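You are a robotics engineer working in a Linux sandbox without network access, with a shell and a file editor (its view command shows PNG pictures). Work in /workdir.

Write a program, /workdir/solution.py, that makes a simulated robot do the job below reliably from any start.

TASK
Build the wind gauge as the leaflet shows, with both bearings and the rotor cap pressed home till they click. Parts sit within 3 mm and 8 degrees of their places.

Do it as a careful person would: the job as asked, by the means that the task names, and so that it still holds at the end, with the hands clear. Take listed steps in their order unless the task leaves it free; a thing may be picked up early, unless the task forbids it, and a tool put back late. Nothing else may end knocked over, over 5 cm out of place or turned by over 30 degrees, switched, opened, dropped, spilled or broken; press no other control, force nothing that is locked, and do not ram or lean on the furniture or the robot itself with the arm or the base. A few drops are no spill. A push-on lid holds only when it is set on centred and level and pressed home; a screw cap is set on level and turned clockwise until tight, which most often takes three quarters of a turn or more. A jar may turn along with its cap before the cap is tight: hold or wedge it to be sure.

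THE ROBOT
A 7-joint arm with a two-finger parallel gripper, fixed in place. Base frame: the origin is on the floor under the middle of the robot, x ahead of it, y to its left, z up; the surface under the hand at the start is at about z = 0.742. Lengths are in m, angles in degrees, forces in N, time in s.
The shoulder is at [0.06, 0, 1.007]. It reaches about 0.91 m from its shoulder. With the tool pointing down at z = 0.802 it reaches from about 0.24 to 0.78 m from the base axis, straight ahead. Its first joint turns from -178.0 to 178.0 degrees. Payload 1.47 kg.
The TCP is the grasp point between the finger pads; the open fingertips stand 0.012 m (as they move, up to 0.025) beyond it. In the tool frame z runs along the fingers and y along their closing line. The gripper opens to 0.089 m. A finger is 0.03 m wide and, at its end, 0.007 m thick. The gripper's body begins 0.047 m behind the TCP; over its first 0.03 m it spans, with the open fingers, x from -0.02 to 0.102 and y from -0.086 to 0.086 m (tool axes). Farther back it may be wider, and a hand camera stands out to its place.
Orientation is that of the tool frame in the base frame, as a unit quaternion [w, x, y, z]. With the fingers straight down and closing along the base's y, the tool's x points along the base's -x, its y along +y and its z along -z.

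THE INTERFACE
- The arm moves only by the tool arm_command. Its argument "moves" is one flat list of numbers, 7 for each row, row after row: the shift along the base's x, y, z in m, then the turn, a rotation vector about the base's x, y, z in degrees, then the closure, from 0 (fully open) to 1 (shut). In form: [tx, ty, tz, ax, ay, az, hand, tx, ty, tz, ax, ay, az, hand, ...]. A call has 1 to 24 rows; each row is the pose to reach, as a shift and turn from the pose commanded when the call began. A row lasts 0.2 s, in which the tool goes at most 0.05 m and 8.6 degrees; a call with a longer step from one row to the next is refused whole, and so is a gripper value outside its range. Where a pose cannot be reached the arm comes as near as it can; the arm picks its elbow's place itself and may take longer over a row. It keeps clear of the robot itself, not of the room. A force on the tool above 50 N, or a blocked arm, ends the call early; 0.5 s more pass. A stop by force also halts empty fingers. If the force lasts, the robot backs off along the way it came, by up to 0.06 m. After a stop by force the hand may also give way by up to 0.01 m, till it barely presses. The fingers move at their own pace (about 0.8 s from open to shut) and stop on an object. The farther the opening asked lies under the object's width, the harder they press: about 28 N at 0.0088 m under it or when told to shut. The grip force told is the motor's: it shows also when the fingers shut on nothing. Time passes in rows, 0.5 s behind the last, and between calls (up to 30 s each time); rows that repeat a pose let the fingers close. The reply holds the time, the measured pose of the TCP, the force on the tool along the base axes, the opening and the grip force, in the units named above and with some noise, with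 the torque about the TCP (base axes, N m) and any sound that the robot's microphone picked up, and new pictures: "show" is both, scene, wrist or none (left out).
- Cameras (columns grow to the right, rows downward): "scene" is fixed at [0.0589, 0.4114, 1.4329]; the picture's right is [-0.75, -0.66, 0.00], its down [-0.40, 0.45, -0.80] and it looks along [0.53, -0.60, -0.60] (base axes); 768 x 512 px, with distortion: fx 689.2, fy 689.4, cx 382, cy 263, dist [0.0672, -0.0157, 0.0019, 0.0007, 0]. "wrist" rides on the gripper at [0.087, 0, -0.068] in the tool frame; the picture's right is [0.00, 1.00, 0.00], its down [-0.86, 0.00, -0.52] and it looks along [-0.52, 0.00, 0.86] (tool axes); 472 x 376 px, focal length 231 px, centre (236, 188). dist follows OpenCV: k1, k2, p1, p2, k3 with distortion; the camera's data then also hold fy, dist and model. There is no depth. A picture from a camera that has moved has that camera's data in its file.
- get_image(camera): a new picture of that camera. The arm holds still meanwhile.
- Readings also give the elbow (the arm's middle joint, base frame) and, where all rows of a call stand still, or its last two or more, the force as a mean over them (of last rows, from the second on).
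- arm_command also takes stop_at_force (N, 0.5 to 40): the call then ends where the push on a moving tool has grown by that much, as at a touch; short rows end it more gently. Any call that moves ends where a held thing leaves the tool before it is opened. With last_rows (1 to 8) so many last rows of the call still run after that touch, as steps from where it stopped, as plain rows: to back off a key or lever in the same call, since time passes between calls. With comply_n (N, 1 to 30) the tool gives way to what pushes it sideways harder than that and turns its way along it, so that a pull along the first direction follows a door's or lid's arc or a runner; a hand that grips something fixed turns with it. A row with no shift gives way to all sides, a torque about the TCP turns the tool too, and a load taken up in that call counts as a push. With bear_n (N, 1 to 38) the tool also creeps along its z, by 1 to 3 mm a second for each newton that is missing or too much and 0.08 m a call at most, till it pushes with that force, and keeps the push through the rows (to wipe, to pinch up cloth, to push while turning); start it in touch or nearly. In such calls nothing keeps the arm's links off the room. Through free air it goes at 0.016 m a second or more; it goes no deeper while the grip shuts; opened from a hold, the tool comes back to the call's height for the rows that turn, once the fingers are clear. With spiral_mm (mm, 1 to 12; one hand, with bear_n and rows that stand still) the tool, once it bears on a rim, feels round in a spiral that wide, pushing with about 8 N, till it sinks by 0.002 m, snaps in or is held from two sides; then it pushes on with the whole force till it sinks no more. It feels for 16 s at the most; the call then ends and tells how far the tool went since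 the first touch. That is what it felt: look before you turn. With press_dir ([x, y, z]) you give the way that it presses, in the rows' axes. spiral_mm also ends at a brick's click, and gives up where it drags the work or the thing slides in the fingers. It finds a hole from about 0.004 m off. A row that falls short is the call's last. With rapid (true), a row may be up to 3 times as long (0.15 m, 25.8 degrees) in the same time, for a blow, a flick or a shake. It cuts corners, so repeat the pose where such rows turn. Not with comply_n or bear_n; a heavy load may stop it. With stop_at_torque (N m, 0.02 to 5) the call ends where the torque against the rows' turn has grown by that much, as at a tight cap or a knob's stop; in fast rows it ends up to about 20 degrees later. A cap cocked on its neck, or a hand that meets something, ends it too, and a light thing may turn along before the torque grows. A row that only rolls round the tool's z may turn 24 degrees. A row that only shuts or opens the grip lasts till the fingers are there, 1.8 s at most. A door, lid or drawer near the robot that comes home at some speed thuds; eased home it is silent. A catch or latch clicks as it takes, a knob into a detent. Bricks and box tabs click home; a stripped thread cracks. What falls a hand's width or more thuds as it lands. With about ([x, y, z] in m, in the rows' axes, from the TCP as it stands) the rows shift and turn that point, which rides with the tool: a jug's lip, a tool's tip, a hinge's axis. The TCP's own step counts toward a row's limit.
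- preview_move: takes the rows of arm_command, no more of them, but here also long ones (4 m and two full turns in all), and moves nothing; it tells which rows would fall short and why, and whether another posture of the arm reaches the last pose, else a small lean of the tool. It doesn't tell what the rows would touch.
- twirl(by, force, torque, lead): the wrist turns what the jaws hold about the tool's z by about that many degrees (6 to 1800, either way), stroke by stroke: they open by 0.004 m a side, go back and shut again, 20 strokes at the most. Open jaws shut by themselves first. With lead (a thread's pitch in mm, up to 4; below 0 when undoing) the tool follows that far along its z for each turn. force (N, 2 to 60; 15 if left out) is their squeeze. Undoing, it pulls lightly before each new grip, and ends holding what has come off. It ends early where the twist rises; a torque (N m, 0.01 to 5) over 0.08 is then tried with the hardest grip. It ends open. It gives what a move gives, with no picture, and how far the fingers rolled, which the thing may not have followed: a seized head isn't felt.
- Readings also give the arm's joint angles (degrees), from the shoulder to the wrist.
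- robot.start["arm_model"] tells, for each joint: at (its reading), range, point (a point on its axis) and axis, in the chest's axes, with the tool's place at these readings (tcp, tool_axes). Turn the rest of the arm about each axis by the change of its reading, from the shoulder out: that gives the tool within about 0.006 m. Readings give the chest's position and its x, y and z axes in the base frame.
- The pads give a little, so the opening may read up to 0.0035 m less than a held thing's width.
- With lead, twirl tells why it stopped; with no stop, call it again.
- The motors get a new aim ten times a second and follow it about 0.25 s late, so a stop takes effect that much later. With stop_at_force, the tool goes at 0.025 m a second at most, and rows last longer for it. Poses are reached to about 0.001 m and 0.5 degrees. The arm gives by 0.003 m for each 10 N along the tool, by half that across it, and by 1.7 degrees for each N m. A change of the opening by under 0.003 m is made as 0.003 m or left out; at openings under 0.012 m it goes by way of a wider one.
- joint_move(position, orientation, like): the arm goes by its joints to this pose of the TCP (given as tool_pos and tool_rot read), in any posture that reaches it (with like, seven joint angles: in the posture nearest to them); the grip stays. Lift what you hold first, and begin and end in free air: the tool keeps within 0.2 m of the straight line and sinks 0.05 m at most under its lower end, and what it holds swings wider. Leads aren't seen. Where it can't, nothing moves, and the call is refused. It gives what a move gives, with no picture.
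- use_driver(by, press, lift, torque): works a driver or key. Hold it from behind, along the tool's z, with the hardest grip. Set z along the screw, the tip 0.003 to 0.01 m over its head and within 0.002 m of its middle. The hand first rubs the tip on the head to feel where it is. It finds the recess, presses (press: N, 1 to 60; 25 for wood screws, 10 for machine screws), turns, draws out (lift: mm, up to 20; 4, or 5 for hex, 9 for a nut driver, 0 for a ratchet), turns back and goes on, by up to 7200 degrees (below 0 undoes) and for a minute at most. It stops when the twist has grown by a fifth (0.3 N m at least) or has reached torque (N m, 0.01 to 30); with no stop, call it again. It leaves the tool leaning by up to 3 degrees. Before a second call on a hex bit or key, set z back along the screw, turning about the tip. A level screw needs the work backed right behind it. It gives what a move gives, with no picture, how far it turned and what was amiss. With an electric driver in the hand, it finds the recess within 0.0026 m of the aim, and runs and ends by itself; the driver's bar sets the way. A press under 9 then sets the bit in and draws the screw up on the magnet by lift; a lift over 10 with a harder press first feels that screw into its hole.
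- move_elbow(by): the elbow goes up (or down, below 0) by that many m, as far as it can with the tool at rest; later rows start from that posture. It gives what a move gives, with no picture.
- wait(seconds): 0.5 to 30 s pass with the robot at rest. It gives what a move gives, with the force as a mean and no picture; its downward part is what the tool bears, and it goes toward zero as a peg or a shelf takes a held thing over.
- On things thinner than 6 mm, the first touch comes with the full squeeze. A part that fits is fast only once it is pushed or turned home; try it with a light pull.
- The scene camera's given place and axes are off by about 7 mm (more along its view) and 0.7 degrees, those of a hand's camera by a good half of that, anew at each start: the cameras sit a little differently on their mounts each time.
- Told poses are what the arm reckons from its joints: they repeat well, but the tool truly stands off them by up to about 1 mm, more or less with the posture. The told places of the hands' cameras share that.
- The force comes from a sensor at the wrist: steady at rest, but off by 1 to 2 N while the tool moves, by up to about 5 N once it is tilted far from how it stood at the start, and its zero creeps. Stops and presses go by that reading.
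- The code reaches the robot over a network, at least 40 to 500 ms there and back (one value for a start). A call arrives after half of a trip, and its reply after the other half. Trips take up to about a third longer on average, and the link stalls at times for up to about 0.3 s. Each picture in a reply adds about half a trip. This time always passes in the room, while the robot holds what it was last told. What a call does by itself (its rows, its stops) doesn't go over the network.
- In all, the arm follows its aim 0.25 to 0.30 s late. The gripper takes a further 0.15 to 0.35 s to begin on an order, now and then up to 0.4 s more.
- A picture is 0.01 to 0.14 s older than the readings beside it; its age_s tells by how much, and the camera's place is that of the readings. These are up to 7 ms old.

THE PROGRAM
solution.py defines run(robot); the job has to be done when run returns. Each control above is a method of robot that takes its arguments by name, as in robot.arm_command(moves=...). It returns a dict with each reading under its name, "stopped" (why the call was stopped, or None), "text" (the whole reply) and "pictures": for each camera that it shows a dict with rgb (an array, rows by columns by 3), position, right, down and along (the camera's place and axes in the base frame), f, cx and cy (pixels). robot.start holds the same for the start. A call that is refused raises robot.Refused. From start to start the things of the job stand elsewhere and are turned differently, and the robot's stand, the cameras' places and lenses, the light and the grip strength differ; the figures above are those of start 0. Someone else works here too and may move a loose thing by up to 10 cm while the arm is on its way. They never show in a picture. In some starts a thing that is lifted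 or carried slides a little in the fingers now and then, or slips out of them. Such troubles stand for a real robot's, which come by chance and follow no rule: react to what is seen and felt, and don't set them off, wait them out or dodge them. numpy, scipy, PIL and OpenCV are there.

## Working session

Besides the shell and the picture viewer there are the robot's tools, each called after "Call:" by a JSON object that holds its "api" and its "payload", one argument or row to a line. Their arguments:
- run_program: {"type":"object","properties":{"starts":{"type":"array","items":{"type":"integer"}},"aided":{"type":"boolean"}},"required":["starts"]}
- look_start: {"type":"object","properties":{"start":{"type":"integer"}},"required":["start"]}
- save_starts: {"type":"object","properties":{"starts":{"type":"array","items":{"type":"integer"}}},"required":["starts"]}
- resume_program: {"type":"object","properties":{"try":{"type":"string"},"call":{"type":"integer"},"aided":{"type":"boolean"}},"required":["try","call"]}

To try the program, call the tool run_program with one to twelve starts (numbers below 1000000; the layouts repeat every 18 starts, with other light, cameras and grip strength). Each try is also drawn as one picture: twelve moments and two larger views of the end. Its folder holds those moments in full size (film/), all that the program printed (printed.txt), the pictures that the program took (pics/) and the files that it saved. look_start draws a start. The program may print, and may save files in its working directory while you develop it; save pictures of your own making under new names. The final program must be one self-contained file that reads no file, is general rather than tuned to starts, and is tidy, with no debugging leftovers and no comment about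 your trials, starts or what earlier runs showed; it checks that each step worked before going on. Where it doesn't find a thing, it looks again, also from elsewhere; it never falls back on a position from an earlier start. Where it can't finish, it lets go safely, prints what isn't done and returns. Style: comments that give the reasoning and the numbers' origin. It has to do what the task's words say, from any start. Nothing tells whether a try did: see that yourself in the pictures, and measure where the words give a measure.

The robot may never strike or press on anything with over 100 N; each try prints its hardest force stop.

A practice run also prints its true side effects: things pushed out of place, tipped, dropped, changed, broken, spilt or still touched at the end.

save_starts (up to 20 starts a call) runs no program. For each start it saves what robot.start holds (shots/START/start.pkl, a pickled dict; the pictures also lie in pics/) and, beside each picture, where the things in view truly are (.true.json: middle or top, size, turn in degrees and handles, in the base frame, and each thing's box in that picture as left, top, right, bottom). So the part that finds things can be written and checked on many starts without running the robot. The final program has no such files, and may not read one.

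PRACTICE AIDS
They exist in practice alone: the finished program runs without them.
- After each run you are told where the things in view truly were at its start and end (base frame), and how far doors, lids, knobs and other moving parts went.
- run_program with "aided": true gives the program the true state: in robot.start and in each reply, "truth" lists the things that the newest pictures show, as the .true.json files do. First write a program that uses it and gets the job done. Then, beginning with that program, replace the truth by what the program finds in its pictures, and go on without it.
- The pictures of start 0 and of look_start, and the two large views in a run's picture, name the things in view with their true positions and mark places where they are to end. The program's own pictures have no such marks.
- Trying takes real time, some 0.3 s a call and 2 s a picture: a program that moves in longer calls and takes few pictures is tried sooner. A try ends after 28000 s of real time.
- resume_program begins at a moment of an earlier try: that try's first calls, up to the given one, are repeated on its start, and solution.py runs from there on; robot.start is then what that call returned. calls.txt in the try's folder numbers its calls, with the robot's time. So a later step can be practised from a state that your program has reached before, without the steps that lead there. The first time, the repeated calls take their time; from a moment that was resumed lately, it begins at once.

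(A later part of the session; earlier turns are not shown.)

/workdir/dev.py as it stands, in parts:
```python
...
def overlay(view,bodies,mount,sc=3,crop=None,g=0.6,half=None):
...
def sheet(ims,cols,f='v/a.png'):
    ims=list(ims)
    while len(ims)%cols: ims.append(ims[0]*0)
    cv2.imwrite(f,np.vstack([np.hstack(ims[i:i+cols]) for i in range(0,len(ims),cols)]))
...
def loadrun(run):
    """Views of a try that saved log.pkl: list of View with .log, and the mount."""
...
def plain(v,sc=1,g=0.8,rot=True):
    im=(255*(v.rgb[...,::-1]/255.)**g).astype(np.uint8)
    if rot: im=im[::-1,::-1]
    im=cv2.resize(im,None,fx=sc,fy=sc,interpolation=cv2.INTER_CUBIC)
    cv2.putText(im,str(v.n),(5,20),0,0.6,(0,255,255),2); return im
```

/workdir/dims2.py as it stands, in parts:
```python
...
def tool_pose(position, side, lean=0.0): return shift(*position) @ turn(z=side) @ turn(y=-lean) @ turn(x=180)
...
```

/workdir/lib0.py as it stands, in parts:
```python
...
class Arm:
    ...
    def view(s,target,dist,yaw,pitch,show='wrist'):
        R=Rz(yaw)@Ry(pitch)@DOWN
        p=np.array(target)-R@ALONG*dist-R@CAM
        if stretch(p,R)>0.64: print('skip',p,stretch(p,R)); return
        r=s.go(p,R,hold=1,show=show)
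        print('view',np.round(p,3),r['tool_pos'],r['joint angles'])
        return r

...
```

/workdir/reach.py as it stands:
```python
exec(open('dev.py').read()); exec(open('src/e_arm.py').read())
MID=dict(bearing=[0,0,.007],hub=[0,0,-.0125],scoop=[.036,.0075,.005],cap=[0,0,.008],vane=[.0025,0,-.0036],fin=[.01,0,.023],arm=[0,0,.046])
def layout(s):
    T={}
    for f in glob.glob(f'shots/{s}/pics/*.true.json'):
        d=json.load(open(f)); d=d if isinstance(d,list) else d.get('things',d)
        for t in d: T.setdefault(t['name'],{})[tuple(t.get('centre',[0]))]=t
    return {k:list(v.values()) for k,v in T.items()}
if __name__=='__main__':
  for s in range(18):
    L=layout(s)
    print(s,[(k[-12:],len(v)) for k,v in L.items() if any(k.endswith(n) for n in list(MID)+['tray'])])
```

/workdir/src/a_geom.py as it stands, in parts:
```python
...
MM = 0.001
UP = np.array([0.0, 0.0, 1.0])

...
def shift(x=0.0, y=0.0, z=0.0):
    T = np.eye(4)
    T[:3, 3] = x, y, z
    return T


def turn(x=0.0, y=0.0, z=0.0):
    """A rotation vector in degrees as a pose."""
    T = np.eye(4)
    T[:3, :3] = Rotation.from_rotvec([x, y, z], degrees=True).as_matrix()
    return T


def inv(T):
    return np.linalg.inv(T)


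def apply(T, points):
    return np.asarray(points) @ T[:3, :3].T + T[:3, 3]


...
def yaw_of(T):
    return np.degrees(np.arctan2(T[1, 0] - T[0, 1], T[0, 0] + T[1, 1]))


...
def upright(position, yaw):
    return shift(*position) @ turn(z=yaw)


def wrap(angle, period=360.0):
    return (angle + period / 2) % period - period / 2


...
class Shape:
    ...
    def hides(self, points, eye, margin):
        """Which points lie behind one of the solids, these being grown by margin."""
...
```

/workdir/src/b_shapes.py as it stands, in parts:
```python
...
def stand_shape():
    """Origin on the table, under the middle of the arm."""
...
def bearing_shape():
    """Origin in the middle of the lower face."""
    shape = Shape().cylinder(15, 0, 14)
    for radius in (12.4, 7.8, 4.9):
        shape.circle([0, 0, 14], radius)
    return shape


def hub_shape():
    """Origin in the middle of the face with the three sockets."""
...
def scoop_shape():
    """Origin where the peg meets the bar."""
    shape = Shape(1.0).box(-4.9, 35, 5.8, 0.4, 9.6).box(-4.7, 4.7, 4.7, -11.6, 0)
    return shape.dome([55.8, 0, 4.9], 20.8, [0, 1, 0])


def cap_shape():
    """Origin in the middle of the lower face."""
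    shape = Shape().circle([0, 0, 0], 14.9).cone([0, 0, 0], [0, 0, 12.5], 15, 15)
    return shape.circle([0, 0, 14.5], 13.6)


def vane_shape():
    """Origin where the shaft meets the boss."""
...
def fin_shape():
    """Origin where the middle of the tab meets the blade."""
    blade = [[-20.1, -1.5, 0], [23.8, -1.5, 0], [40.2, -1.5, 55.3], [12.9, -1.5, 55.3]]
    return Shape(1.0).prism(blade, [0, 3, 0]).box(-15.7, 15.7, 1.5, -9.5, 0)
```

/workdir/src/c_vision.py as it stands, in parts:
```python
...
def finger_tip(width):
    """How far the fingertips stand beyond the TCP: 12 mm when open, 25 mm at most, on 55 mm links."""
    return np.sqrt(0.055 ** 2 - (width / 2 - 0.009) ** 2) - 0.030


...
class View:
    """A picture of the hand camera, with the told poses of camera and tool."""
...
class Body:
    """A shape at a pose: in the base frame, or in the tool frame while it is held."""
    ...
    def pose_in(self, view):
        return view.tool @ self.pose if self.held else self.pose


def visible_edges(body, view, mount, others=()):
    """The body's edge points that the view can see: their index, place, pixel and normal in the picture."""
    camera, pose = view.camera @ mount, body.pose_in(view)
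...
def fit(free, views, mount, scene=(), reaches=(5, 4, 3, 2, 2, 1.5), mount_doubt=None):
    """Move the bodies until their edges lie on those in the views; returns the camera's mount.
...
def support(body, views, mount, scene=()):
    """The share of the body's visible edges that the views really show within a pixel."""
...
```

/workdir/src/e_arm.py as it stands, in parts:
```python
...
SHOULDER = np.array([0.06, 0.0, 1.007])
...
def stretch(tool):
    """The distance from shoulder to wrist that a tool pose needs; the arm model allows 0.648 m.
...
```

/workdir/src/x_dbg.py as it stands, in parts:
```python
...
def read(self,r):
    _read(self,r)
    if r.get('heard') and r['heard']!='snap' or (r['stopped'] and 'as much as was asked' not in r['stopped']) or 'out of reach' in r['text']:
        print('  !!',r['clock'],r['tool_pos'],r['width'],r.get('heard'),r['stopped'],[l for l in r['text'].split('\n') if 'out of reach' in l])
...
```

```bash
cd /workdir && cat > t.py <<'EOF'
__name__='x'
exec(open('reach.py').read())
def tp(t,n): return upright(t['centre'],t['yaw'])@shift(*-np.array(MID[n]))
R={}
for s in sorted(map(int,os.listdir('shots'))):
    L=layout(s); get=lambda n:[tp(t,n) for k,v in L.items() if k.endswith(n) for t in v]
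    if not (get('vane') and get('arm') and get('hub')): print('miss',s); continue
    V=get('vane')[0]; S=get('arm')[0]; H=get('hub')[0]
    g=tool_pose(apply(turn(z=17),[10*MM,0,.012]),17,45)@shift(z=-finger_tip(.024))
    R.setdefault(s%18,{}).setdefault(f'({S[0,3]:.2f},{S[1,3]:.2f},{yaw_of(S):.0f}) v{stretch(V@g):.2f} h{np.hypot(H[0,3]-.06,H[1,3]):.2f}',[]).append(s)
for k in R: print(k,R[k])
EOF
python3 t.py
```

```text
0 {'(0.64,-0.19,-95) v0.54 h0.67': [0, 108, 126, 144]}
1 {'(0.65,-0.18,-98) v0.53 h0.69': [1, 109, 127, 145]}
2 {'(0.65,-0.09,-92) v0.57 h0.69': [2, 110, 128, 146]}
3 {'(0.66,-0.17,-92) v0.59 h0.66': [3, 111, 129, 147]}
4 {'(0.68,-0.00,-88) v0.56 h0.73': [4], '(0.68,-0.00,-88) v0.55 h0.73': [112, 130, 148]}
5 {'(0.71,-0.06,-87) v0.59 h0.72': [5, 113, 131, 149]}
6 {'(0.67,-0.01,-89) v0.56 h0.72': [6, 114, 132, 150]}
7 {'(0.65,-0.20,-93) v0.64 h0.66': [7, 133, 151], '(0.66,0.00,-93) v0.56 h0.74': [25, 115]}
8 {'(0.69,0.03,-82) v0.58 h0.72': [8, 116, 134, 152]}
9 {'(0.64,-0.28,-99) v0.60 h0.67': [9, 117, 135, 153]}
10 {'(0.66,-0.05,-98) v0.56 h0.74': [10, 100, 118, 136, 154]}
11 {'(0.65,-0.12,-94) v0.53 h0.68': [11, 101, 119, 155], '(0.64,-0.22,-94) v0.57 h0.65': [137]}
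12 {'(0.68,0.00,-91) v0.49 h0.75': [12, 102, 120, 138, 156]}
13 {'(0.70,0.07,-75) v0.59 h0.72': [13, 103, 121, 139, 157]}
14 {'(0.69,-0.18,-95) v0.64 h0.71': [14, 32, 50, 68, 104, 122, 140, 158]}
15 {'(0.68,-0.12,-93) v0.56 h0.71': [15, 105, 123, 141, 159]}
16 {'(0.66,0.15,-81) v0.53 h0.77': [16, 124], '(0.66,0.15,-81) v0.54 h0.77': [34, 52, 106, 142]}
17 {'(0.66,-0.19,-104) v0.55 h0.73': [17, 107, 125, 143]}
```

```bash
cd /workdir && cat > src/d_find.py <<'EOF'


# ---------------------------------------------------------------- finding things

DIRECTIONS = 8  # edge directions told apart while searching


def edge_pixels(view):
    """Where the picture has edges, and the direction of the slope there (radians)."""
    smooth = cv2.GaussianBlur(view.rgb, (0, 0), 0.7)
    dx, dy = cv2.Sobel(smooth, cv2.CV_32F, 1, 0), cv2.Sobel(smooth, cv2.CV_32F, 0, 1)
    channel = np.argmax(dx ** 2 + dy ** 2, axis=2)[..., None]
    dx, dy = (np.take_along_axis(d, channel, 2)[..., 0] for d in (dx, dy))
    weakest = 8 * view.faint  # Sobel gives eight times the slope
    return cv2.Canny(dx.astype(np.int16), dy.astype(np.int16), weakest, 2 * weakest, L2gradient=True) > 0, np.arctan2(dy, dx)


def edge_nearness(view, blur):
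    """For each direction, a map of how near an edge of that direction is, less what clutter gives anyway."""
    edges, slope = edge_pixels(view)
    maps = []
    for k in range(DIRECTIONS):
        alike = np.abs(wrap(slope - k * np.pi / DIRECTIONS, np.pi)) < np.pi / DIRECTIONS
        distance = cv2.distanceTransform((~(edges & alike)).astype(np.uint8), cv2.DIST_L2, 3)
        near = np.exp(-0.5 * (np.minimum(distance, 20) / blur) ** 2)
        maps.append(np.pad((near - 0.7 * cv2.blur(near, (31, 31)))[1:-1, 1:-1], 1))
    return np.array(maps)


def black(view):
    """Pixels far darker than what lies around them."""
    grey = cv2.blur(view.rgb.max(axis=2), (3, 3))
    around = cv2.morphologyEx(grey, cv2.MORPH_CLOSE, np.ones((71, 71), np.uint8))
    return grey < 0.72 * around


def red(view):
    """Red or orange pixels."""
    r, g, b = np.moveaxis(view.rgb, -1, 0)
    return (r > 1.25 * g) & (r > 1.2 * b)


def pale(view):
    """Light pixels without much colour."""
    return view.rgb.min(axis=2) > np.maximum(0.7 * view.rgb.max(axis=2), 0.6 * np.median(view.rgb))


def search(shape, rest, yaws, spots, mask, view, mount, stride=2, count=6):
    """The likeliest poses of a thing that rests as rest does, but anywhere and turned by one of the yaws.

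    spots are points of the thing that have to show in the colour mask. Returns (score, pose), best first.
    """
    camera, nearness = view.camera @ mount, edge_nearness(view, 0.8 * stride)
    eye, last = camera[:3, 3], np.array(mask.shape[::-1]) - 1
    pixels = np.argwhere(mask[::stride, ::stride])[:, ::-1] * stride
    rays = np.c_[(pixels - view.centre) / view.f, np.ones(len(pixels))] @ camera[:3, :3].T
    places = eye + rays * (apply(rest, spots[0])[2] - eye[2]) / np.minimum(rays[:, 2:], -0.01)
    keep = np.linalg.norm((places - SHOULDER)[:, :2], axis=1) < 0.93
    keep &= ~view.hand.hides(apply(inv(view.tool), places), apply(inv(view.tool), eye), 3 * MM)
    places, tiles = places[keep], (pixels[keep] // (32 * stride)) @ [1, 100]

    def lookup(offsets, group):
        ahead = apply(inv(camera), group)[:, None] + offsets @ camera[:3, :3]
        return np.moveaxis(np.clip(np.rint(view.pixels(ahead)), 0, last).astype(int), -1, 0)

    found = []
    for tile in np.unique(tiles):  # within a tile of the picture, the same edges are in sight
        for yaw in yaws:
            pose = turn(z=yaw) @ rest
            group = places[tiles == tile]
            columns, rows = lookup((spots - spots[0]) @ pose[:3, :3].T, group)
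            group = group[mask[rows, columns].mean(axis=1) > 0.7]
            if len(group) == 0:
                continue
            body = Body(shape, shift(*group[len(group) // 2] - apply(pose, spots[0])) @ pose)
            _, points, _, normals = visible_edges(body, view, mount)
            if len(points) < 30:
                continue
            some = np.linspace(0, len(points) - 1, min(len(points), 120)).astype(int)
            directions = np.rint(np.arctan2(*normals[some].T[::-1]) * DIRECTIONS / np.pi).astype(int) % DIRECTIONS
            columns, rows = lookup((points[some] - spots[0]) @ pose[:3, :3].T, group)
            scores = nearness[directions, rows, columns].mean(axis=1)
            found.append((scores.max(), shift(*group[scores.argmax()] - apply(pose, spots[0])) @ pose))
    best = []
    for score, pose in sorted(found, key=lambda pair: -pair[0]):
        if len(best) < count and all(np.linalg.norm(apply(pose, spots).mean(axis=0) - apply(other, spots).mean(axis=0)) > 0.022 for _, other in best):
            best.append((score, pose))
    return best
EOF
sed -i 's/^SHOULDER = .*$//' src/e_arm.py && sed -i 's/^UP = np.array(\[0.0, 0.0, 1.0\])$/&\nSHOULDER = np.array([0.06, 0.0, 1.007])/' src/a_geom.py && head -12 src/e_arm.py
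cat > t.py <<'EOF'
exec(open('dev.py').read())
import time
MID=dict(bearing=[0,0,.007],hub=[0,0,-.0125],scoop=[.036,.0075,.005],cap=[0,0,.008],vane=[.0025,0,-.0036],fin=[.01,0,.023],arm=[0,0,.046])
ring=lambda r,z,n:[(r*np.cos(a),r*np.sin(a),z) for a in np.arange(n)*2*np.pi/n]
K=dict(bearing=(bearing_shape(),4,[0],ring(10,14,8),red),cap=(cap_shape(),4,[0],[(0,0,15)]+ring(7,15,6),red),
 hub=(hub_shape(),52,range(0,120,15),ring(18,-4,6),black),scoop=(scoop_shape(),20,range(0,360,6),[(55,8,5),(45,6,5),(66,6,5),(30,0,5),(15,0,5),(0,0,5)],black),
 vane=(vane_shape(),35,range(0,360,4),[(x,0,12) for x in (0,-40,-20,20,40,60,78)],black),fin=(fin_shape(),16,range(0,360,8),[(14,0,25),(-10,0,7),(18,0,7),(18,0,48),(32,0,48)],red),
 arm=(stand_shape(),0,range(-180,0,3),[(x,0,62) for x in (0,-60,-30,30,60)],pale))
for s in (13,7,17):
    vs,m=loadrun(f'runs/009_start{s}')
    table=[t for t in vs[1].log['truth'] if t['name'].endswith('arm')][0]['centre'][2]-.046
    for i in (0,1,2,9,27):
        v=vs[i]
        for n,(sh,h,yaws,spots,col) in K.items():
            if n=='arm' and i>2: continue
            t0=time.time()
            r=search(sh,shift(z=table+h*MM) if n!='arm' else shift(z=.742),yaws,np.array(spots)*MM,col(v),v,m if n!='arm' else np.eye(4),stride=3 if n=='arm' else 2)
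            ts=[t for t in v.log['truth'] if t['name'].endswith(n)]
            out=''
            for sc,p in r[:4]:
                d=[(np.linalg.norm(apply(p,MID[n])-t['centre']),wrap(yaw_of(p)-t['yaw'])) for t in ts]
                d=min(d) if d else (1,0)
                out+=f' {sc:.2f}'+(f'*({d[0]*1000:.0f},{d[1]:.0f})' if d[0]<.025 else '')
            print(s,i,n,len(ts),out,f't={time.time()-t0:.1f}')
EOF
python3 t.py | sort -k3,3 -s
```

```text
# ---------------------------------------------------------------- moving the arm

FULL_WIDTH = 0.0888



class Trouble(Exception):
    """A step did not go as planned."""


class Lost(Trouble):
    """The part is no longer between the fingers."""
13 0 arm 1  0.62*(8,0) 0.31 0.30 0.30 t=2.2
13 1 arm 1  0.69*(8,0) 0.36 0.35 0.31 t=2.7
13 2 arm 1  0.34 0.24 0.24 0.21 t=2.8
7 0 arm 1  0.27 0.26 0.25 0.24 t=3.5
7 1 arm 1  0.68*(13,0) 0.38 0.34 0.34 t=2.6
7 2 arm 1  0.66*(11,0) 0.38 0.30 0.28 t=2.5
17 0 arm 1  0.26 0.26 0.24 0.24 t=3.6
17 1 arm 1  0.62*(9,-1) 0.34 0.33 0.33 t=3.3
17 2 arm 1  0.63*(11,-1) 0.32 0.29 0.28 t=3.2
13 0 bearing 2  0.62 t=0.1
13 1 bearing 2  0.76*(2,82) 0.74*(2,82) t=0.0
13 2 bearing 2  0.73*(1,82) 0.67*(2,82) 0.20 t=0.0
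13 9 bearing 2  0.81*(1,82) 0.78*(2,82) t=0.0
13 27 bearing 2  0.58 t=0.0
7 0 bearing 2  0.63 0.09 0.05 0.05 t=0.0
7 1 bearing 2  0.70*(1,104) t=0.0
7 2 bearing 2  0.80*(2,104) 0.79*(2,104) 0.24 t=0.0
7 9 bearing 2  0.82*(1,104) 0.78*(1,104) 0.19 0.15 t=0.0
7 27 bearing 2  0.57 t=0.0
17 0 bearing 2  0.64 t=0.0
17 1 bearing 2  0.72*(1,99) 0.60 t=0.0
17 2 bearing 2  t=0.0
17 9 bearing 2  0.77*(1,99) t=0.0
17 27 bearing 2  0.60 t=0.0
13 0 cap 1  0.85*(1,75) t=0.0
13 1 cap 1  0.30 0.25 0.22 0.17 t=0.0
13 2 cap 1  0.61 0.51 0.30 t=0.0
13 9 cap 1  0.30 0.15 0.01 t=0.0
13 27 cap 1  0.87*(1,75) t=0.0
7 0 cap 1  0.84*(2,93) 0.38 0.09 0.06 t=0.0
7 1 cap 1  0.57 0.07 0.03 t=0.0
7 2 cap 1  0.29 0.20 0.02 t=0.0
7 9 cap 1  0.22 0.14 t=0.0
7 27 cap 1  0.77*(1,93) 0.36 0.02 0.01 t=0.0
17 0 cap 1  0.84*(2,104) t=0.0
17 1 cap 1  0.84*(2,104) 0.17 t=0.0
17 2 cap 1  t=0.0
17 9 cap 1  0.19 t=0.0
17 27 cap 1  0.84*(1,104) t=0.0
13 0 fin 1  0.40 0.37 0.27 0.20 t=0.1
13 1 fin 1  0.73 0.66*(14,178) 0.54 0.42 t=0.1
13 2 fin 1  0.70*(2,2) 0.30 0.30 0.29 t=0.1
13 9 fin 1  0.58*(7,-166) 0.20 0.17 0.09 t=0.1
13 27 fin 1  0.36 0.02 -0.01 -0.02 t=0.1
7 0 fin 1  0.38 0.36 0.35 0.27 t=0.2
7 1 fin 1  0.43 0.40 0.35 0.33 t=0.1
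7 2 fin 1  0.64*(4,0) 0.36 0.32 0.22 t=0.1
7 9 fin 1  0.61*(1,0) 0.17 0.15 0.08*(22,-24) t=0.1
7 27 fin 1  0.33 0.15 0.08 0.03 t=0.2
17 0 fin 1  0.37 -0.03 t=0.1
17 1 fin 1  0.52*(13,171) 0.43 0.24 0.16 t=0.1
17 2 fin 1  0.72*(10,179) 0.36 0.24 t=0.1
17 9 fin 1  0.59*(2,3) 0.10 0.07 t=0.1
17 27 fin 1  0.32 0.16 t=0.1
13 0 hub 1  0.63*(1,120) 0.36 0.28 0.26 t=0.4
13 1 hub 1  0.22 0.22 0.22 0.21 t=0.3
13 2 hub 1  0.22 0.21 0.21 0.21 t=0.3
13 9 hub 1  0.20 0.20 0.18 0.18 t=0.4
13 27 hub 1  0.52*(2,120) 0.28 0.26 0.26 t=0.4
7 0 hub 1  0.61*(1,123) 0.33 0.31 0.26 t=0.3
7 1 hub 1  0.61*(2,123) 0.24 0.23 0.23 t=0.3
7 2 hub 1  0.27 0.26 0.26 0.23 t=0.3
7 9 hub 1  0.38 0.32 0.21 0.20 t=0.4
7 27 hub 1  0.61*(2,123) 0.28 0.26 0.23 t=0.4
17 0 hub 1  0.55*(1,119) 0.31 0.27 0.27 t=0.2
17 1 hub 1  0.62*(2,119) 0.23 0.23 0.22 t=0.3
17 2 hub 1  0.24 0.24 0.22 0.19 t=0.3
17 9 hub 1  0.23 0.21 0.20 0.17 t=0.3
17 27 hub 1  0.51*(2,119) 0.22 0.18 0.18 t=0.3
13 0 scoop 3  0.65*(2,-3) 0.64*(3,3) 0.62 0.60*(2,-3) t=2.0
13 1 scoop 3  0.70*(22,-33) 0.64*(2,-3) 0.57*(14,-9) 0.47 t=2.0
13 2 scoop 3  0.66 0.51 0.42 0.41 t=1.6
13 9 scoop 3  0.46 0.46 0.41 0.40 t=2.5
13 27 scoop 3  0.69*(1,3) 0.59*(2,-3) 0.58*(1,-3) 0.53 t=2.1
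7 0 scoop 3  0.59*(1,-3) 0.55*(1,3) 0.53 0.51 t=1.9
7 1 scoop 3  0.67*(1,-3) 0.64*(1,3) 0.47*(8,-15) 0.42 t=1.6
7 2 scoop 3  0.72 0.70 0.46 0.46 t=1.7
7 9 scoop 3  0.56 0.46 0.40 0.39 t=2.0
7 27 scoop 3  0.66*(2,3) 0.65*(0,-3) 0.55*(2,3) 0.51 t=2.4
17 0 scoop 3  0.60*(1,2) 0.57*(1,2) 0.46 0.44 t=1.3
17 1 scoop 3  0.60 0.59*(3,2) 0.54*(2,-4) 0.48*(1,2) t=1.5
17 2 scoop 3  0.58 0.53 0.47 0.44 t=1.4
17 9 scoop 3  0.49 0.49 0.47 0.39 t=1.6
17 27 scoop 3  0.64*(1,2) 0.63*(0,2) 0.51*(2,2) 0.48 t=2.1
13 0 vane 1  0.39 0.37 0.35 0.32 t=4.4
13 1 vane 1  0.58*(3,2) 0.45 0.45*(3,-178) 0.42 t=4.3
13 2 vane 1  0.47*(1,-2) 0.37*(5,178) 0.35 0.34 t=3.2
13 9 vane 1  0.43 0.43*(1,2) 0.36 0.34 t=5.0
13 27 vane 1  0.35 0.32 0.31 0.29 t=5.1
7 0 vane 1  0.42 0.40 0.38 0.36 t=4.5
7 1 vane 1  0.41 0.39 0.39 0.33 t=3.5
7 2 vane 1  0.57*(2,0) 0.42 0.39*(5,-180) 0.37 t=4.0
7 9 vane 1  0.57*(1,0) 0.36 0.36 0.36*(5,-180) t=4.1
7 27 vane 1  0.35 0.32 0.30 0.30 t=5.6
17 0 vane 1  0.36 0.36 0.35 0.34 t=3.0
17 1 vane 1  0.41 0.39 0.39 0.37 t=3.4
17 2 vane 1  0.56*(2,-2) 0.46*(3,178) 0.38 0.37 t=3.4
17 9 vane 1  0.46*(1,-2) 0.37*(4,178) 0.31 0.29 t=3.4
17 27 vane 1  0.30 0.30 0.29 0.28 t=4.9
```

```bash
cd /workdir && cat > src/d_find.py <<'EOF'


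# ---------------------------------------------------------------- finding things

DIRECTIONS = 8  # edge directions told apart while searching


def edge_pixels(view):
    """Where the picture has edges, and the direction of the slope there (radians)."""
    smooth = cv2.GaussianBlur(view.rgb, (0, 0), 0.7)
    dx, dy = cv2.Sobel(smooth, cv2.CV_32F, 1, 0), cv2.Sobel(smooth, cv2.CV_32F, 0, 1)
    channel = np.argmax(dx ** 2 + dy ** 2, axis=2)[..., None]
    dx, dy = (np.take_along_axis(d, channel, 2)[..., 0] for d in (dx, dy))
    weakest = 8 * view.faint  # Sobel gives eight times the slope
    edges = cv2.Canny(dx.astype(np.int16), dy.astype(np.int16), weakest, 2 * weakest, L2gradient=True)
    return edges > 0, np.arctan2(dy, dx)


def edge_nearness(view, blur):
    """For each direction, a map of how near an edge of that direction is, less what clutter gives anyway."""
    edges, slope = edge_pixels(view)
    maps = []
    for k in range(DIRECTIONS):
        alike = np.abs(wrap(slope - k * np.pi / DIRECTIONS, np.pi)) < np.pi / DIRECTIONS
        distance = cv2.distanceTransform((~(edges & alike)).astype(np.uint8), cv2.DIST_L2, 3)
        near = np.exp(-0.5 * (np.minimum(distance, 20) / blur) ** 2)
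        maps.append(np.pad((near - 0.7 * cv2.blur(near, (31, 31)))[1:-1, 1:-1], 1))
    return np.array(maps)


def black(view):
    """Pixels without much colour that are far darker than what lies around them."""
    smooth = cv2.blur(view.rgb, (2, 2))
    grey = smooth.max(axis=2)
    around = cv2.morphologyEx(grey, cv2.MORPH_CLOSE, np.ones((55, 55), np.uint8))
    return (grey < 0.75 * around) & (smooth.min(axis=2) > 0.6 * grey)


def orange(view):
    r, g, b = np.moveaxis(view.rgb, -1, 0)
    return (r > 1.25 * g) & (r > 1.9 * b)


def pale(view):
    """Pixels without much colour that are not dark."""
    return view.rgb.min(axis=2) > np.maximum(0.65 * view.rgb.max(axis=2), 0.5 * np.median(view.rgb))


def not_orange(view):
    """Steel mirrors its surroundings, so little can be said about its colour."""
    return cv2.erode(orange(view).astype(np.uint8), np.ones((7, 7), np.uint8)) == 0


def silhouette(shape, pose, view, mount):
    picture = np.zeros(view.rgb.shape[:2], np.uint8)
    for _, corners in shape.solids:
        ahead = apply(inv(view.camera @ mount) @ pose, corners)
        if ahead[:, 2].min() > 0.01:
            cv2.fillConvexPoly(picture, cv2.convexHull(np.rint(view.pixels(ahead)).astype(np.int32)), 1)
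    return picture


def likeness(kind, body, views, mount, scene=()):
    """From 0 to 1, how well the views bear out that such a thing lies there, by edges and colour."""
    inner, outer = [], []
    for view in views:
        mask, own = kind.colour(view), silhouette(body.shape, body.pose_in(view), view, mount)
        free = cv2.dilate(silhouette(view.hand, view.tool, view, mount), np.ones((7, 7))) == 0
        rim = cv2.dilate(own, np.ones((11, 11))) > cv2.dilate(own, np.ones((5, 5)))
        inner.extend(mask[free & (cv2.erode(own, np.ones((2, 2))) > 0)])
        outer.extend(mask[free & rim])
    if len(inner) < 40 or len(outer) < 40:
        return 0.0
    contrast = np.mean(inner) - (np.mean(outer) if kind.colour in (black, orange) else 0)
    return support(body, views, mount, scene) * float(np.clip(0.4 + contrast, 0, 1))


def search(kind, rest, view, mount, wanted, stride=2, count=8):
    """The likeliest poses of a thing that lies as in rest, but turned and anywhere among the wanted places."""
    camera, nearness, mask = view.camera @ mount, edge_nearness(view, 0.8 * stride), kind.colour(view)
    eye, last, anchor = camera[:3, 3], np.array(mask.shape[::-1]) - 1, kind.spots[0]
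    pixels = np.argwhere(mask[::stride, ::stride])[:, ::-1] * stride
    rays = np.c_[(pixels - view.centre) / view.f, np.ones(len(pixels))] @ camera[:3, :3].T
    places = eye + rays * (apply(rest, anchor)[2] - eye[2]) / np.minimum(rays[:, 2:], -0.01)
    keep = wanted(places)
    keep[keep] = ~view.hand.hides(apply(inv(view.tool), places[keep]), apply(inv(view.tool), eye), 3 * MM)
    places, tiles = places[keep], (pixels[keep] // (32 * stride)) @ [1, 100]

    def lookup(points, pose, group):
        ahead = apply(inv(camera), group)[:, None] + (points - anchor) @ pose[:3, :3].T @ camera[:3, :3]
        return np.moveaxis(np.clip(np.rint(view.pixels(ahead)), 0, last).astype(int), -1, 0)

    period = kind.period if abs(rest[2, 2]) > 0.99 else 360
    radius = np.linalg.norm(kind.shape.points - anchor, axis=1).max()
    yaws = np.arange(0, max(period, 1), np.degrees(7 * MM / radius))  # no edge is missed by more than 3.5 mm
    found = []
    for tile in np.unique(tiles):  # within a tile of the picture, the same edges are in sight
        for yaw in yaws:
            pose, group = turn(z=yaw) @ rest, places[tiles == tile]
            columns, rows = lookup(kind.spots, pose, group)
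            group = group[mask[rows, columns].mean(axis=1) > 0.7]
            if len(group) == 0:
                continue
            body = Body(kind.shape, shift(*group[len(group) // 2] - apply(pose, anchor)) @ pose)
            _, points, _, normals = visible_edges(body, view, mount)
            if len(points) < 30:
                continue
            some = np.linspace(0, len(points) - 1, min(len(points), 120)).astype(int)
            directions = np.rint(np.arctan2(*normals[some].T[::-1]) * DIRECTIONS / np.pi).astype(int) % DIRECTIONS
            columns, rows = lookup(points[some], pose, group)
            scores = nearness[directions, rows, columns].mean(axis=1)
            found.append((scores.max(), shift(*group[scores.argmax()] - apply(pose, anchor)) @ pose))
    best = []
    for score, pose in sorted(found, key=lambda pair: -pair[0]):
        if score < 0.25 or len(best) == count:
            break
        if not any(np.linalg.norm(apply(pose, anchor) - apply(other, anchor)) < 0.015
                   and abs(wrap(yaw_of(pose @ inv(other)), period or 1)) < 40 for other in best):
            best.append(pose)
    return best


def locate(kind, rests, views, mount, wanted, scene=()):
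    """All things of that kind that the views may show, as pairs of likeness and body, the best first."""
    found = []
    for view in views:
        for rest in rests:
            for pose in search(kind, rest, view, mount, wanted):
                body = Body(kind.shape, pose)
                fit([(body, (3, 3, 0.5, 0.5, 0.5, 6 if kind.period else 0))], views, mount, scene)
                found.append((likeness(kind, body, views, mount, scene), body))
    best = []
    for score, body in sorted(found, key=lambda pair: -pair[0]):
        if all(np.linalg.norm(body.middle() - other.middle()) > 0.025 for _, other in best):
            best.append((score, body))
    return best
EOF
python3 - <<'EOF'
import re
s=open('src/c_vision.py').read()
s=s.replace('''        return view.tool @ self.pose if self.held else self.pose
''','''        return view.tool @ self.pose if self.held else self.pose

    def middle(self):
        return apply(self.pose, (self.shape.points.min(axis=0) + self.shape.points.max(axis=0)) / 2)
''')
open('src/c_vision.py','w').write(s)
s=open('src/e_arm.py').read()
s=s.replace('FULL_WIDTH = 0.0888\n\n\n\n','FULL_WIDTH = 0.0888\n\n\n')
open('src/e_arm.py','w').write(s)
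EOF
cat > t.py <<'EOF'
exec(open('dev.py').read())
import time
from types import SimpleNamespace as NS
MID=dict(bearing=[0,0,.007],hub=[0,0,-.0125],scoop=[.036,.0075,.005],cap=[0,0,.008],vane=[.0025,0,-.0036],fin=[.01,0,.023],arm=[0,0,.046])
ring=lambda r,z,n:[(r*np.cos(a),r*np.sin(a),z) for a in np.arange(n)*2*np.pi/n]
K=dict(bearing=(bearing_shape(),4,0,[(0,0,14)],not_orange),cap=(cap_shape(),4,0,[(0,0,15)],orange),
 hub=(hub_shape(),52,120,[(0,0,0)]+ring(18,-4,3),black),scoop=(scoop_shape(),20,360,[(45,6,5),(55,12,5),(66,6,5),(30,0,5),(15,0,5),(0,0,5)],black),
 vane=(vane_shape(),35,360,[(x,0,12) for x in (0,-40,-20,20,40,60,78)],black),fin=(fin_shape(),16,360,[(14,0,25),(-10,0,7),(18,0,7),(18,0,48),(32,0,48)],orange))
for s in (13,7,17):
    vs,m=loadrun(f'runs/009_start{s}')
    t=[t for t in vs[1].log['truth'] if t['name'].endswith('arm')][0]; table=t['centre'][2]-.046
    stand=Body(stand_shape(),upright(t['centre'],t['yaw'])@shift(z=-.046))
    for n,(sh,h,per,spots,col) in K.items():
        k=NS(shape=sh,period=per,spots=np.array(spots)*MM,colour=col)
        for ids in ((0,1,2),(9,11) if n in('bearing','vane','fin') else (27,29)):
            V=[vs[i] for i in ids]
            t0=time.time()
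            r=locate(k,[shift(z=table+h*MM)],V,m,lambda p:np.linalg.norm((p-stand.pose[:3,3])[:,:2],axis=1)<.5,[stand])
            ts=[t for v in V for t in v.log['truth'] if t['name'].endswith(n)]
            out=''
            for sc,b in r[:5]:
                p=b.pose
                d=[(np.linalg.norm(apply(p,MID[n])-t['centre']),wrap(yaw_of(p)-t['yaw'],per or 1)) for t in ts]
                d=min(d) if d else (1,0)
                out+=f' {sc:.2f}'+(f'*({d[0]*1000:.0f},{d[1]:.0f})' if d[0]<.025 else '')
            print(s,ids[0],n,out,f't={time.time()-t0:.1f}')
EOF
python3 t.py | sort -k3,3 -s
```

```text
13 0 bearing  0.77*(1,0) 0.73*(1,-0) 0.43 0.36 0.33 t=1.4
13 9 bearing  0.98*(1,-0) 0.91*(1,0) 0.36 0.29 0.24 t=0.7
7 0 bearing  0.89*(2,0) 0.87*(1,-0) 0.44 0.44 0.42 t=1.4
7 9 bearing  0.98*(0,0) 0.90*(1,-0) 0.32 0.31 0.30 t=0.7
17 0 bearing  0.90*(0,0) 0.70*(1,0) 0.45 0.36 0.34 t=1.3
17 9 bearing  0.89*(1,-0) 0.87*(0,0) 0.68 0.33 0.20 t=0.6
13 0 cap  0.98*(1,0) 0.50 0.38 0.25 0.22 t=0.4
13 27 cap  0.96*(1,0) 0.21 t=0.1
7 0 cap  0.96*(0,-0) 0.34 0.30 0.28 0.19 t=0.3
7 27 cap  0.89*(0,0) 0.19 0.16 0.00 t=0.2
17 0 cap  0.96*(1,-0) 0.17 0.16 0.12 0.09 t=0.3
17 27 cap  0.97*(1,0) t=0.1
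13 0 fin  0.93*(1,1) 0.35 0.29 0.29 0.18 t=0.9
13 9 fin  0.90*(1,1) t=0.4
7 0 fin  0.69*(14,-164) 0.23 0.18 0.16 0.15 t=0.7
7 9 fin  0.86*(1,0) t=0.4
17 0 fin  0.69*(8,180) 0.22*(17,9) 0.21 t=0.6
17 9 fin  0.85*(2,1) t=0.3
13 0 hub  0.82*(1,0) 0.22 0.18 0.17 0.17 t=3.0
13 27 hub  0.84*(0,-0) t=1.7
7 0 hub  0.84*(1,0) 0.24 0.21 0.19 0.12 t=3.8
7 27 hub  0.76*(0,0) 0.19 0.10 t=2.1
17 0 hub  0.84*(1,0) 0.19 0.17 0.14 0.12 t=3.3
17 27 hub  0.71*(1,0) t=1.7
13 0 scoop  0.86*(1,-0) 0.82*(1,-0) 0.75*(0,-0) 0.48 0.36 t=5.5
13 27 scoop  0.81*(1,-0) 0.73*(1,-0) 0.72*(1,-0) 0.45 0.32 t=3.3
7 0 scoop  0.85*(1,0) 0.81*(0,-0) 0.75*(0,-0) 0.54 0.38 t=5.7
7 27 scoop  0.81*(2,1) 0.71*(1,1) 0.62*(1,0) 0.51 0.26 t=3.9
17 0 scoop  0.82*(1,0) 0.74*(0,0) 0.73*(1,1) 0.51 0.47 t=5.6
17 27 scoop  0.79*(1,1) 0.69*(0,0) 0.68*(1,0) 0.30 0.24 t=3.5
13 0 vane  0.59*(2,1) 0.43*(5,180) 0.26 0.24 0.20 t=10.3
13 9 vane  0.43*(1,0) 0.30 0.28 0.23*(6,179) 0.05 t=5.3
7 0 vane  0.77*(2,0) 0.49 0.45*(6,180) 0.36 0.31 t=9.8
7 9 vane  0.51*(1,0) 0.24*(6,-180) 0.11 0.04 t=4.3
17 0 vane  0.69*(1,-0) 0.53*(5,180) 0.27 0.26 0.23 t=10.7
17 9 vane  0.45*(1,-1) 0.29 0.23 0.22*(4,179) t=4.4
```

```bash
cd /workdir && python3 -c "
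exec(open('dev.py').read())
ims=[]
for s in (13,7,17):
    vs,m=loadrun(f'runs/009_start{s}')
    for i in (9,27):
        v=vs[i]; a=plain(v,rot=False); b=a.copy()//2; b[black(v)]=(255,255,255); b[orange(v)]=(0,128,255); ims+=[a,b]
sheet(ims,4)
"
```

```text
(no output)
```

View /workdir/v/a.png

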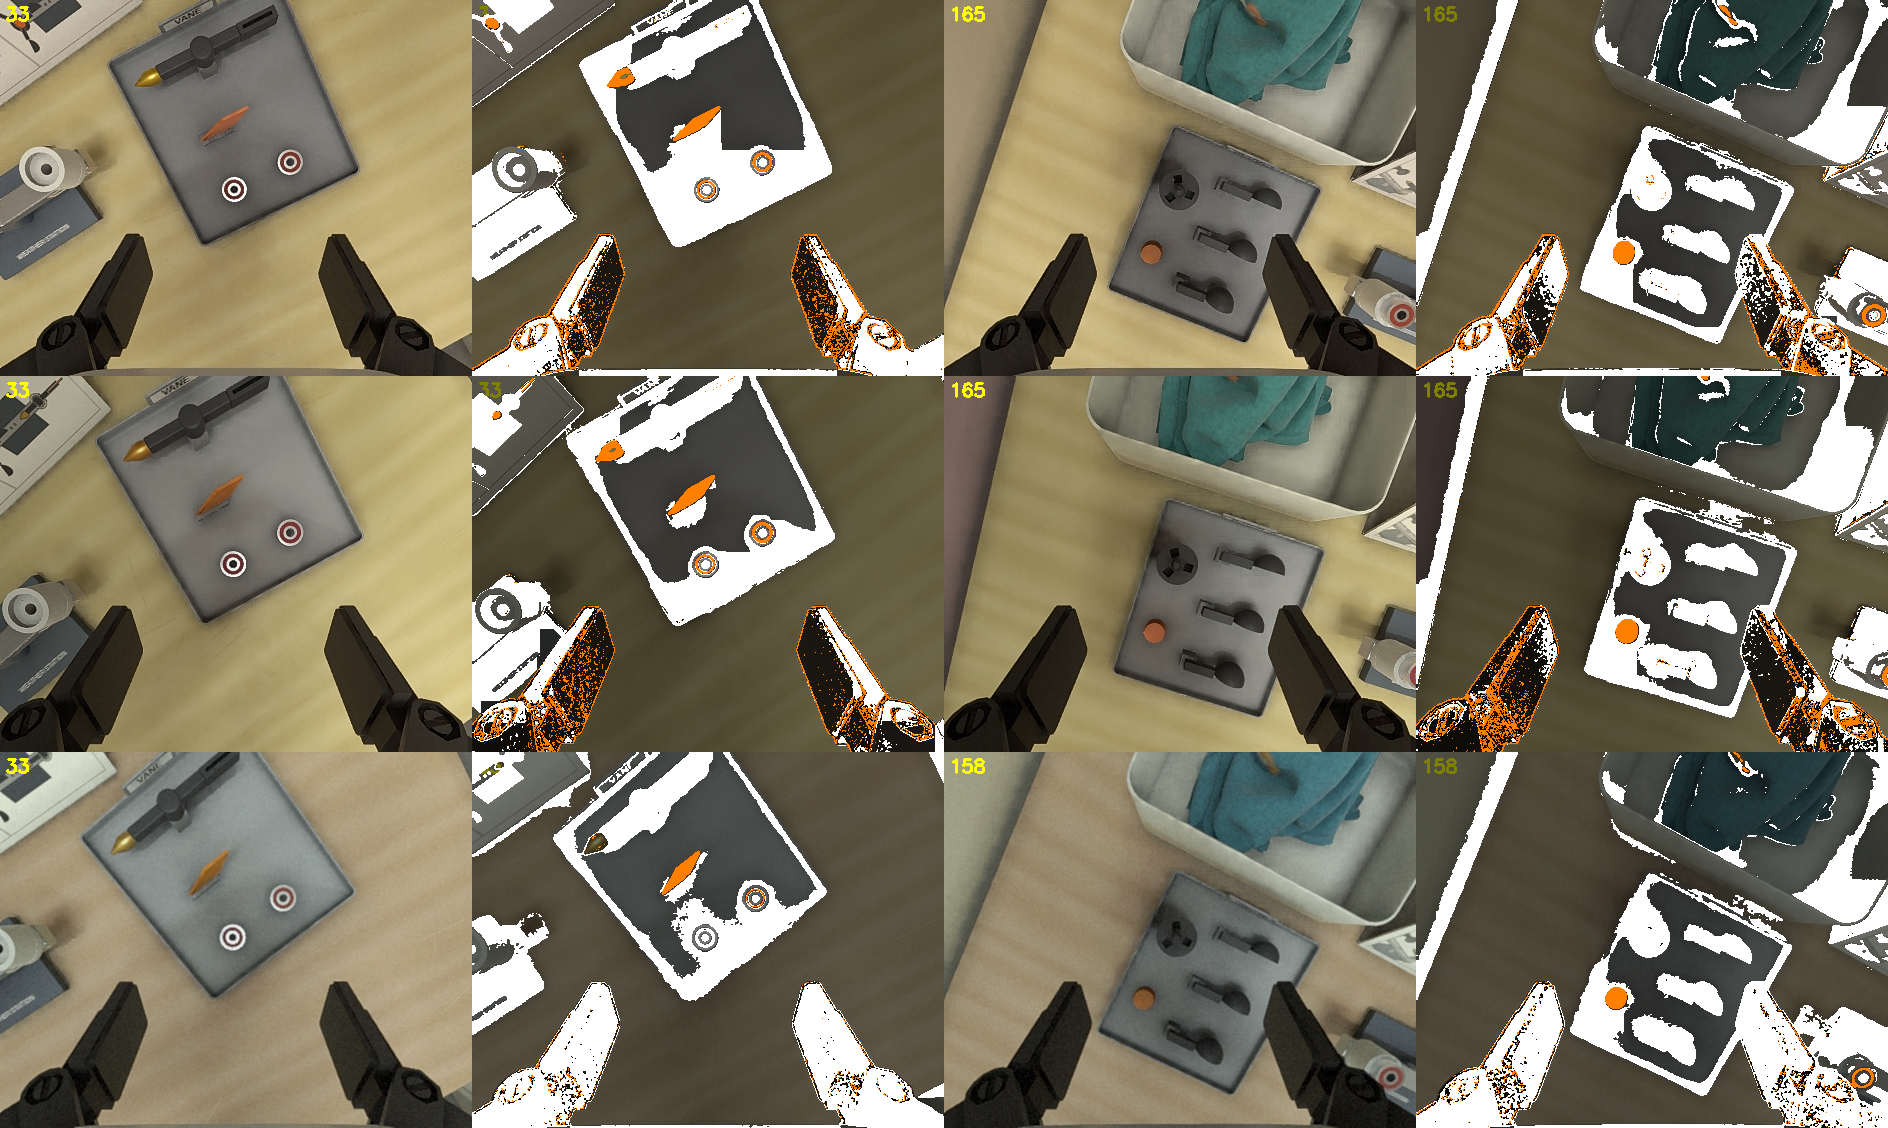

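```bash
cd /workdir && python3 -c "
exec(open('dev.py').read())
ims=[]
for s in sorted(map(int,os.listdir('shots'))):
    im=cv2.resize(cv2.imread(f'shots/{s}/pics/000_wrist.png'),None,fx=.25,fy=.25,interpolation=cv2.INTER_AREA); cv2.putText(im,str(s),(2,12),0,0.4,(0,0,255),1); ims.append(im)
sheet(ims,12)
R=[]
for s in sorted(map(int,os.listdir('shots'))):
    st=pickle.load(open(f'shots/{s}/start.pkl','rb')); v=View(dict(st,tool=np.eye(4)))
    g=v.rgb.mean(axis=2)[250:300]; d=np.abs(np.diff(g,axis=1))[:,90:170]; sharp=np.median(d.max(axis=1)/(g[:,90:170].max(axis=1)-g[:,90:170].min(axis=1)))
    R.append((s,round(float(v.faint),1),round(float(sharp),2),int(np.median(v.rgb))))
for k in (1,2,3): q=sorted(R,key=lambda r:r[k]); print(q[:6],q[len(q)//2],q[-6:])
print([r for r in R if r[0] in (0,7,13,17)])
"
```

```text
[(16, 1.6, 0.32, 99), (113, 1.6, 0.62, 95), (0, 1.7, 0.49, 111), (6, 1.7, 0.57, 125), (104, 1.7, 0.4, 110), (115, 1.7, 0.45, 120)] (9, 2.4, 0.51, 98) [(17, 4.3, 0.41, 124), (15, 4.4, 0.55, 122), (103, 4.4, 0.63, 102), (144, 4.4, 0.42, 127), (14, 4.5, 0.32, 111), (125, 4.7, 0.53, 118)]
[(149, 2.6, 0.3, 97), (155, 1.7, 0.31, 107), (14, 4.5, 0.32, 111), (16, 1.6, 0.32, 99), (158, 3.0, 0.32, 79), (8, 3.3, 0.33, 97)] (125, 4.7, 0.53, 118) [(121, 2.1, 0.76, 84), (146, 2.3, 0.76, 107), (143, 2.5, 0.77, 131), (13, 2.9, 0.79, 108), (10, 2.4, 0.8, 111), (3, 3.9, 0.91, 88)]
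[(158, 3.0, 0.32, 79), (25, 2.3, 0.71, 80), (121, 2.1, 0.76, 84), (3, 3.9, 0.91, 88), (32, 4.0, 0.6, 90), (11, 3.9, 0.48, 91)] (137, 2.1, 0.53, 108) [(112, 2.1, 0.49, 128), (143, 2.5, 0.77, 131), (159, 3.0, 0.5, 132), (107, 2.2, 0.36, 138), (150, 1.9, 0.43, 140), (148, 2.3, 0.55, 158)]
[(0, 1.7, 0.49, 111), (7, 2.0, 0.63, 110), (13, 2.9, 0.79, 108), (17, 4.3, 0.41, 124)]
```

View /workdir/v/a.png

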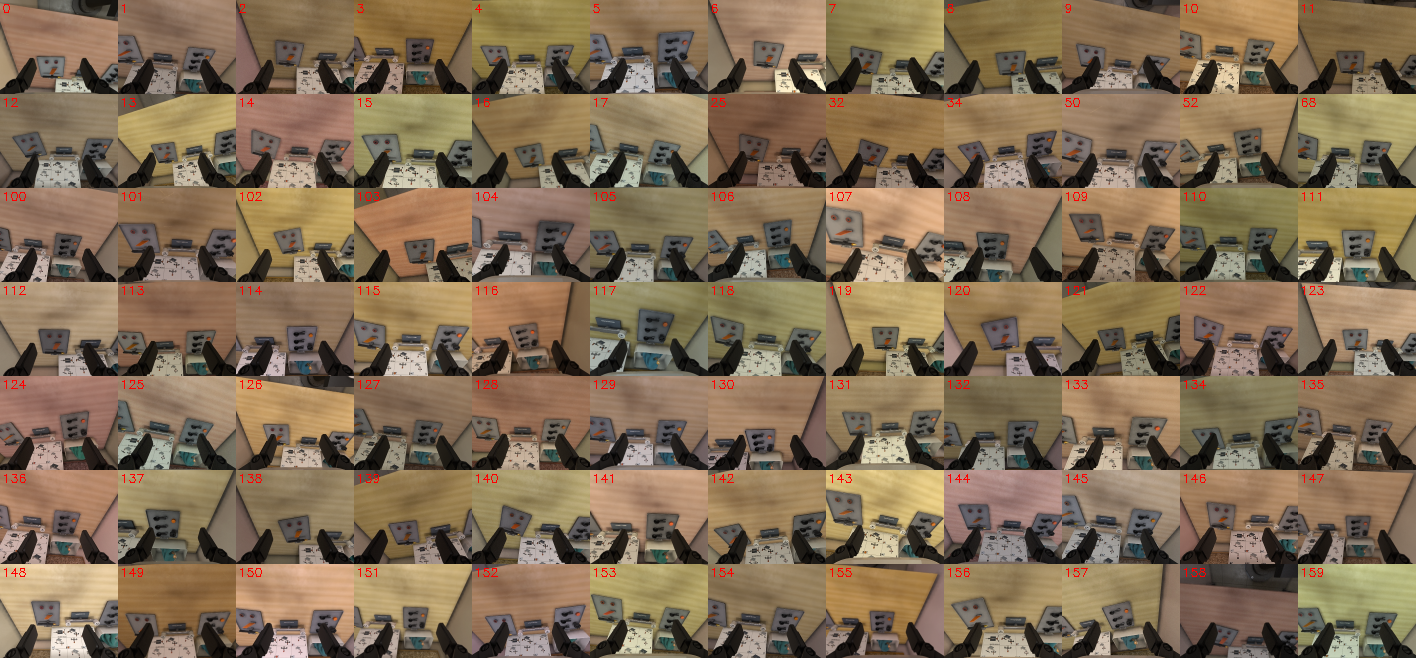

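```bash
cd /workdir && python3 - <<'EOF'
s=open('src/d_find.py').read()
a=s.index('def black(view)'); b=s.index('def silhouette')
s=s[:a]+'''# Tones: maps that are above zero wherever a thing of that colour could be, and higher where it is likelier.
# Light, colour cast and table differ too much for more than such loose bounds.

def black(view):
    smooth = cv2.blur(view.rgb, (2, 2)) + 5
    grey = smooth.max(axis=2)
    around = cv2.morphologyEx(grey, cv2.MORPH_CLOSE, np.ones((55, 55), np.uint8))
    return np.log(0.8 * cv2.blur(around, (41, 41)) / grey) - np.ptp(smooth, axis=2) / 100


def orange(view):
    r, g, b = np.moveaxis(view.rgb + 10, -1, 0)
    return np.minimum(np.log(r / g) - 0.12, np.log(r / b) - 0.3)


def pale(view):
    return (view.rgb.min(axis=2) - 20) / (view.rgb.max(axis=2) + 1) - 0.35


def any_colour(view):
    return np.ones(view.rgb.shape[:2])


'''+s[b:]
a=s.index('def likeness'); b=s.index('def search')
s=s[:a]+'''def likeness(kind, body, views, mount, scene=()):
    """From 0 to 1, how well the views bear out that such a thing lies there, by edges and tone."""
    stands_out = []
    for view in views if kind.tone in (black, orange) else ():
        tone, own = kind.tone(view), silhouette(body.shape, body.pose_in(view), view, mount)
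        free = cv2.dilate(silhouette(view.hand, view.tool, view, mount), np.ones((7, 7))) == 0
        rim = np.sort(tone[free & (cv2.dilate(own, np.ones((11, 11))) > cv2.dilate(own, np.ones((5, 5))))])
        if len(rim) > 20:
            stands_out.extend(np.searchsorted(rim, tone[free & (own > 0)] - 0.1) / len(rim))
    contrast = np.clip((np.mean(stands_out) - 0.2) / 0.6, 0, 1) if stands_out else 1.0
    return support(body, views, mount, scene) * float(contrast)


'''+s[b:]
s=s.replace("kind.colour(view)","kind.tone(view) > 0")
open('src/d_find.py','w').write(s)
s=open('t.py').read().replace('not_orange','any_colour').replace('colour=col','tone=col')
open('t.py','w').write(s)
EOF
python3 t.py | sort -k3,3 -s
```

```text
13 0 bearing  0.77*(1,0) 0.73*(1,-0) 0.49 0.43 0.36 t=1.3
13 9 bearing  0.98*(1,-0) 0.91*(1,0) 0.36 0.29 0.24 t=0.8
7 0 bearing  0.89*(2,0) 0.87*(1,-0) 0.53 0.44 0.42 t=1.3
7 9 bearing  0.98*(0,0) 0.90*(1,-0) 0.32 0.31 0.30 t=0.7
17 0 bearing  0.90*(0,0) 0.70*(1,0) 0.51 0.36 0.34 t=1.2
17 9 bearing  0.89*(1,-0) 0.87*(0,0) 0.68 0.33 0.20 t=0.6
13 0 cap  0.98*(1,0) 0.37 0.36 0.16 0.10 t=0.8
13 27 cap  0.96*(1,0) 0.06 0.05 0.03 0.01 t=0.4
7 0 cap  0.96*(0,-0) 0.41 0.29 0.23 0.04 t=0.5
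7 27 cap  0.89*(0,0) 0.00 0.00 0.00 t=0.2
17 0 cap  0.96*(1,-0) 0.21 0.19 0.08 0.07 t=0.5
17 27 cap  0.97*(1,0) 0.08 0.06 t=0.2
13 0 fin  0.93*(1,1) 0.23 0.14 0.12 0.12 t=7.0
13 9 fin  0.89*(1,1) 0.08 0.08 0.06 0.05 t=5.3
7 0 fin  0.68*(13,-164) 0.16 0.05 0.05 0.03 t=1.8
7 9 fin  0.86*(1,0) 0.16 0.00 0.00 t=1.0
17 0 fin  0.69*(4,180) 0.29 0.25 0.19 0.19 t=3.4
17 9 fin  0.85*(2,1) 0.00 0.00 t=2.4
13 0 hub  0.82*(1,0) 0.19 0.10 0.10 0.08 t=2.7
13 27 hub  0.84*(0,-0) t=1.9
7 0 hub  0.86*(1,0) 0.19 0.14 0.10 0.10 t=3.4
7 27 hub  0.78*(0,0) 0.25 t=1.8
17 0 hub  0.84*(1,0) 0.13 0.10 0.09 0.04 t=2.9
17 27 hub  0.71*(1,0) t=1.7
13 0 scoop  0.86*(1,-0) 0.82*(1,-0) 0.75*(0,-0) 0.43 0.30 t=6.1
13 27 scoop  0.81*(1,-0) 0.77*(1,-0) 0.72*(1,-0) 0.55 0.46 t=4.0
7 0 scoop  0.86*(0,-0) 0.85*(1,0) 0.81*(0,-0) 0.41 0.31 t=5.6
7 27 scoop  0.81*(2,1) 0.79*(1,1) 0.78*(1,0) 0.43 0.27 t=3.7
17 0 scoop  0.82*(1,0) 0.74*(0,0) 0.73*(1,1) 0.47 0.47 t=5.4
17 27 scoop  0.79*(1,1) 0.77*(0,0) 0.72*(1,0) 0.42 0.27 t=3.8
13 0 vane  0.77*(2,1) 0.54*(5,180) 0.22 0.20 0.18 t=11.0
13 9 vane  0.61*(1,0) 0.28*(6,179) 0.26 0.23 0.06 t=5.7
7 0 vane  0.92*(2,0) 0.56*(6,180) 0.37 0.37 0.32 t=9.9
7 9 vane  0.76*(1,0) 0.35*(6,-180) 0.08 0.07 t=4.5
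17 0 vane  0.63*(1,-0) 0.45*(5,180) 0.26 0.23 0.20 t=9.6
17 9 vane  0.54*(1,-1) 0.28 0.28 0.27*(4,179) 0.26 t=4.2
```

```bash
cd /workdir && cat > t2.py <<'EOF'
src=open('t.py').read(); exec(src[:src.index('for s in')])
ims=[]
for s in (13,17):
    vs,m=loadrun(f'runs/009_start{s}')
    t=[t for t in vs[1].log['truth'] if t['name'].endswith('arm')][0]; table=t['centre'][2]-.046
    sh,h,per,spots,col=K['vane']; k=NS(shape=sh,period=per,spots=np.array(spots)*MM,tone=col)
    V=[vs[9],vs[11]]
    r=locate(k,[shift(z=table+h*MM)],V,m,lambda p:p[:,0]>0)
    b=r[0][1]; print([(support(b,[v],m),likeness(k,b,[v],m)) for v in V])
    ims+=[overlay(v,[b],m,3,b.pose[:3,3],half=110) for v in V]
sheet(ims,2)
EOF
python3 t2.py
```

```text
[(0.8930531144142151, 0.8930531144142151), (0.644444465637207, 0.0)]
[(0.7909401655197144, 0.784261304229129), (0.37114471197128296, 0.1699788034168531)]
```

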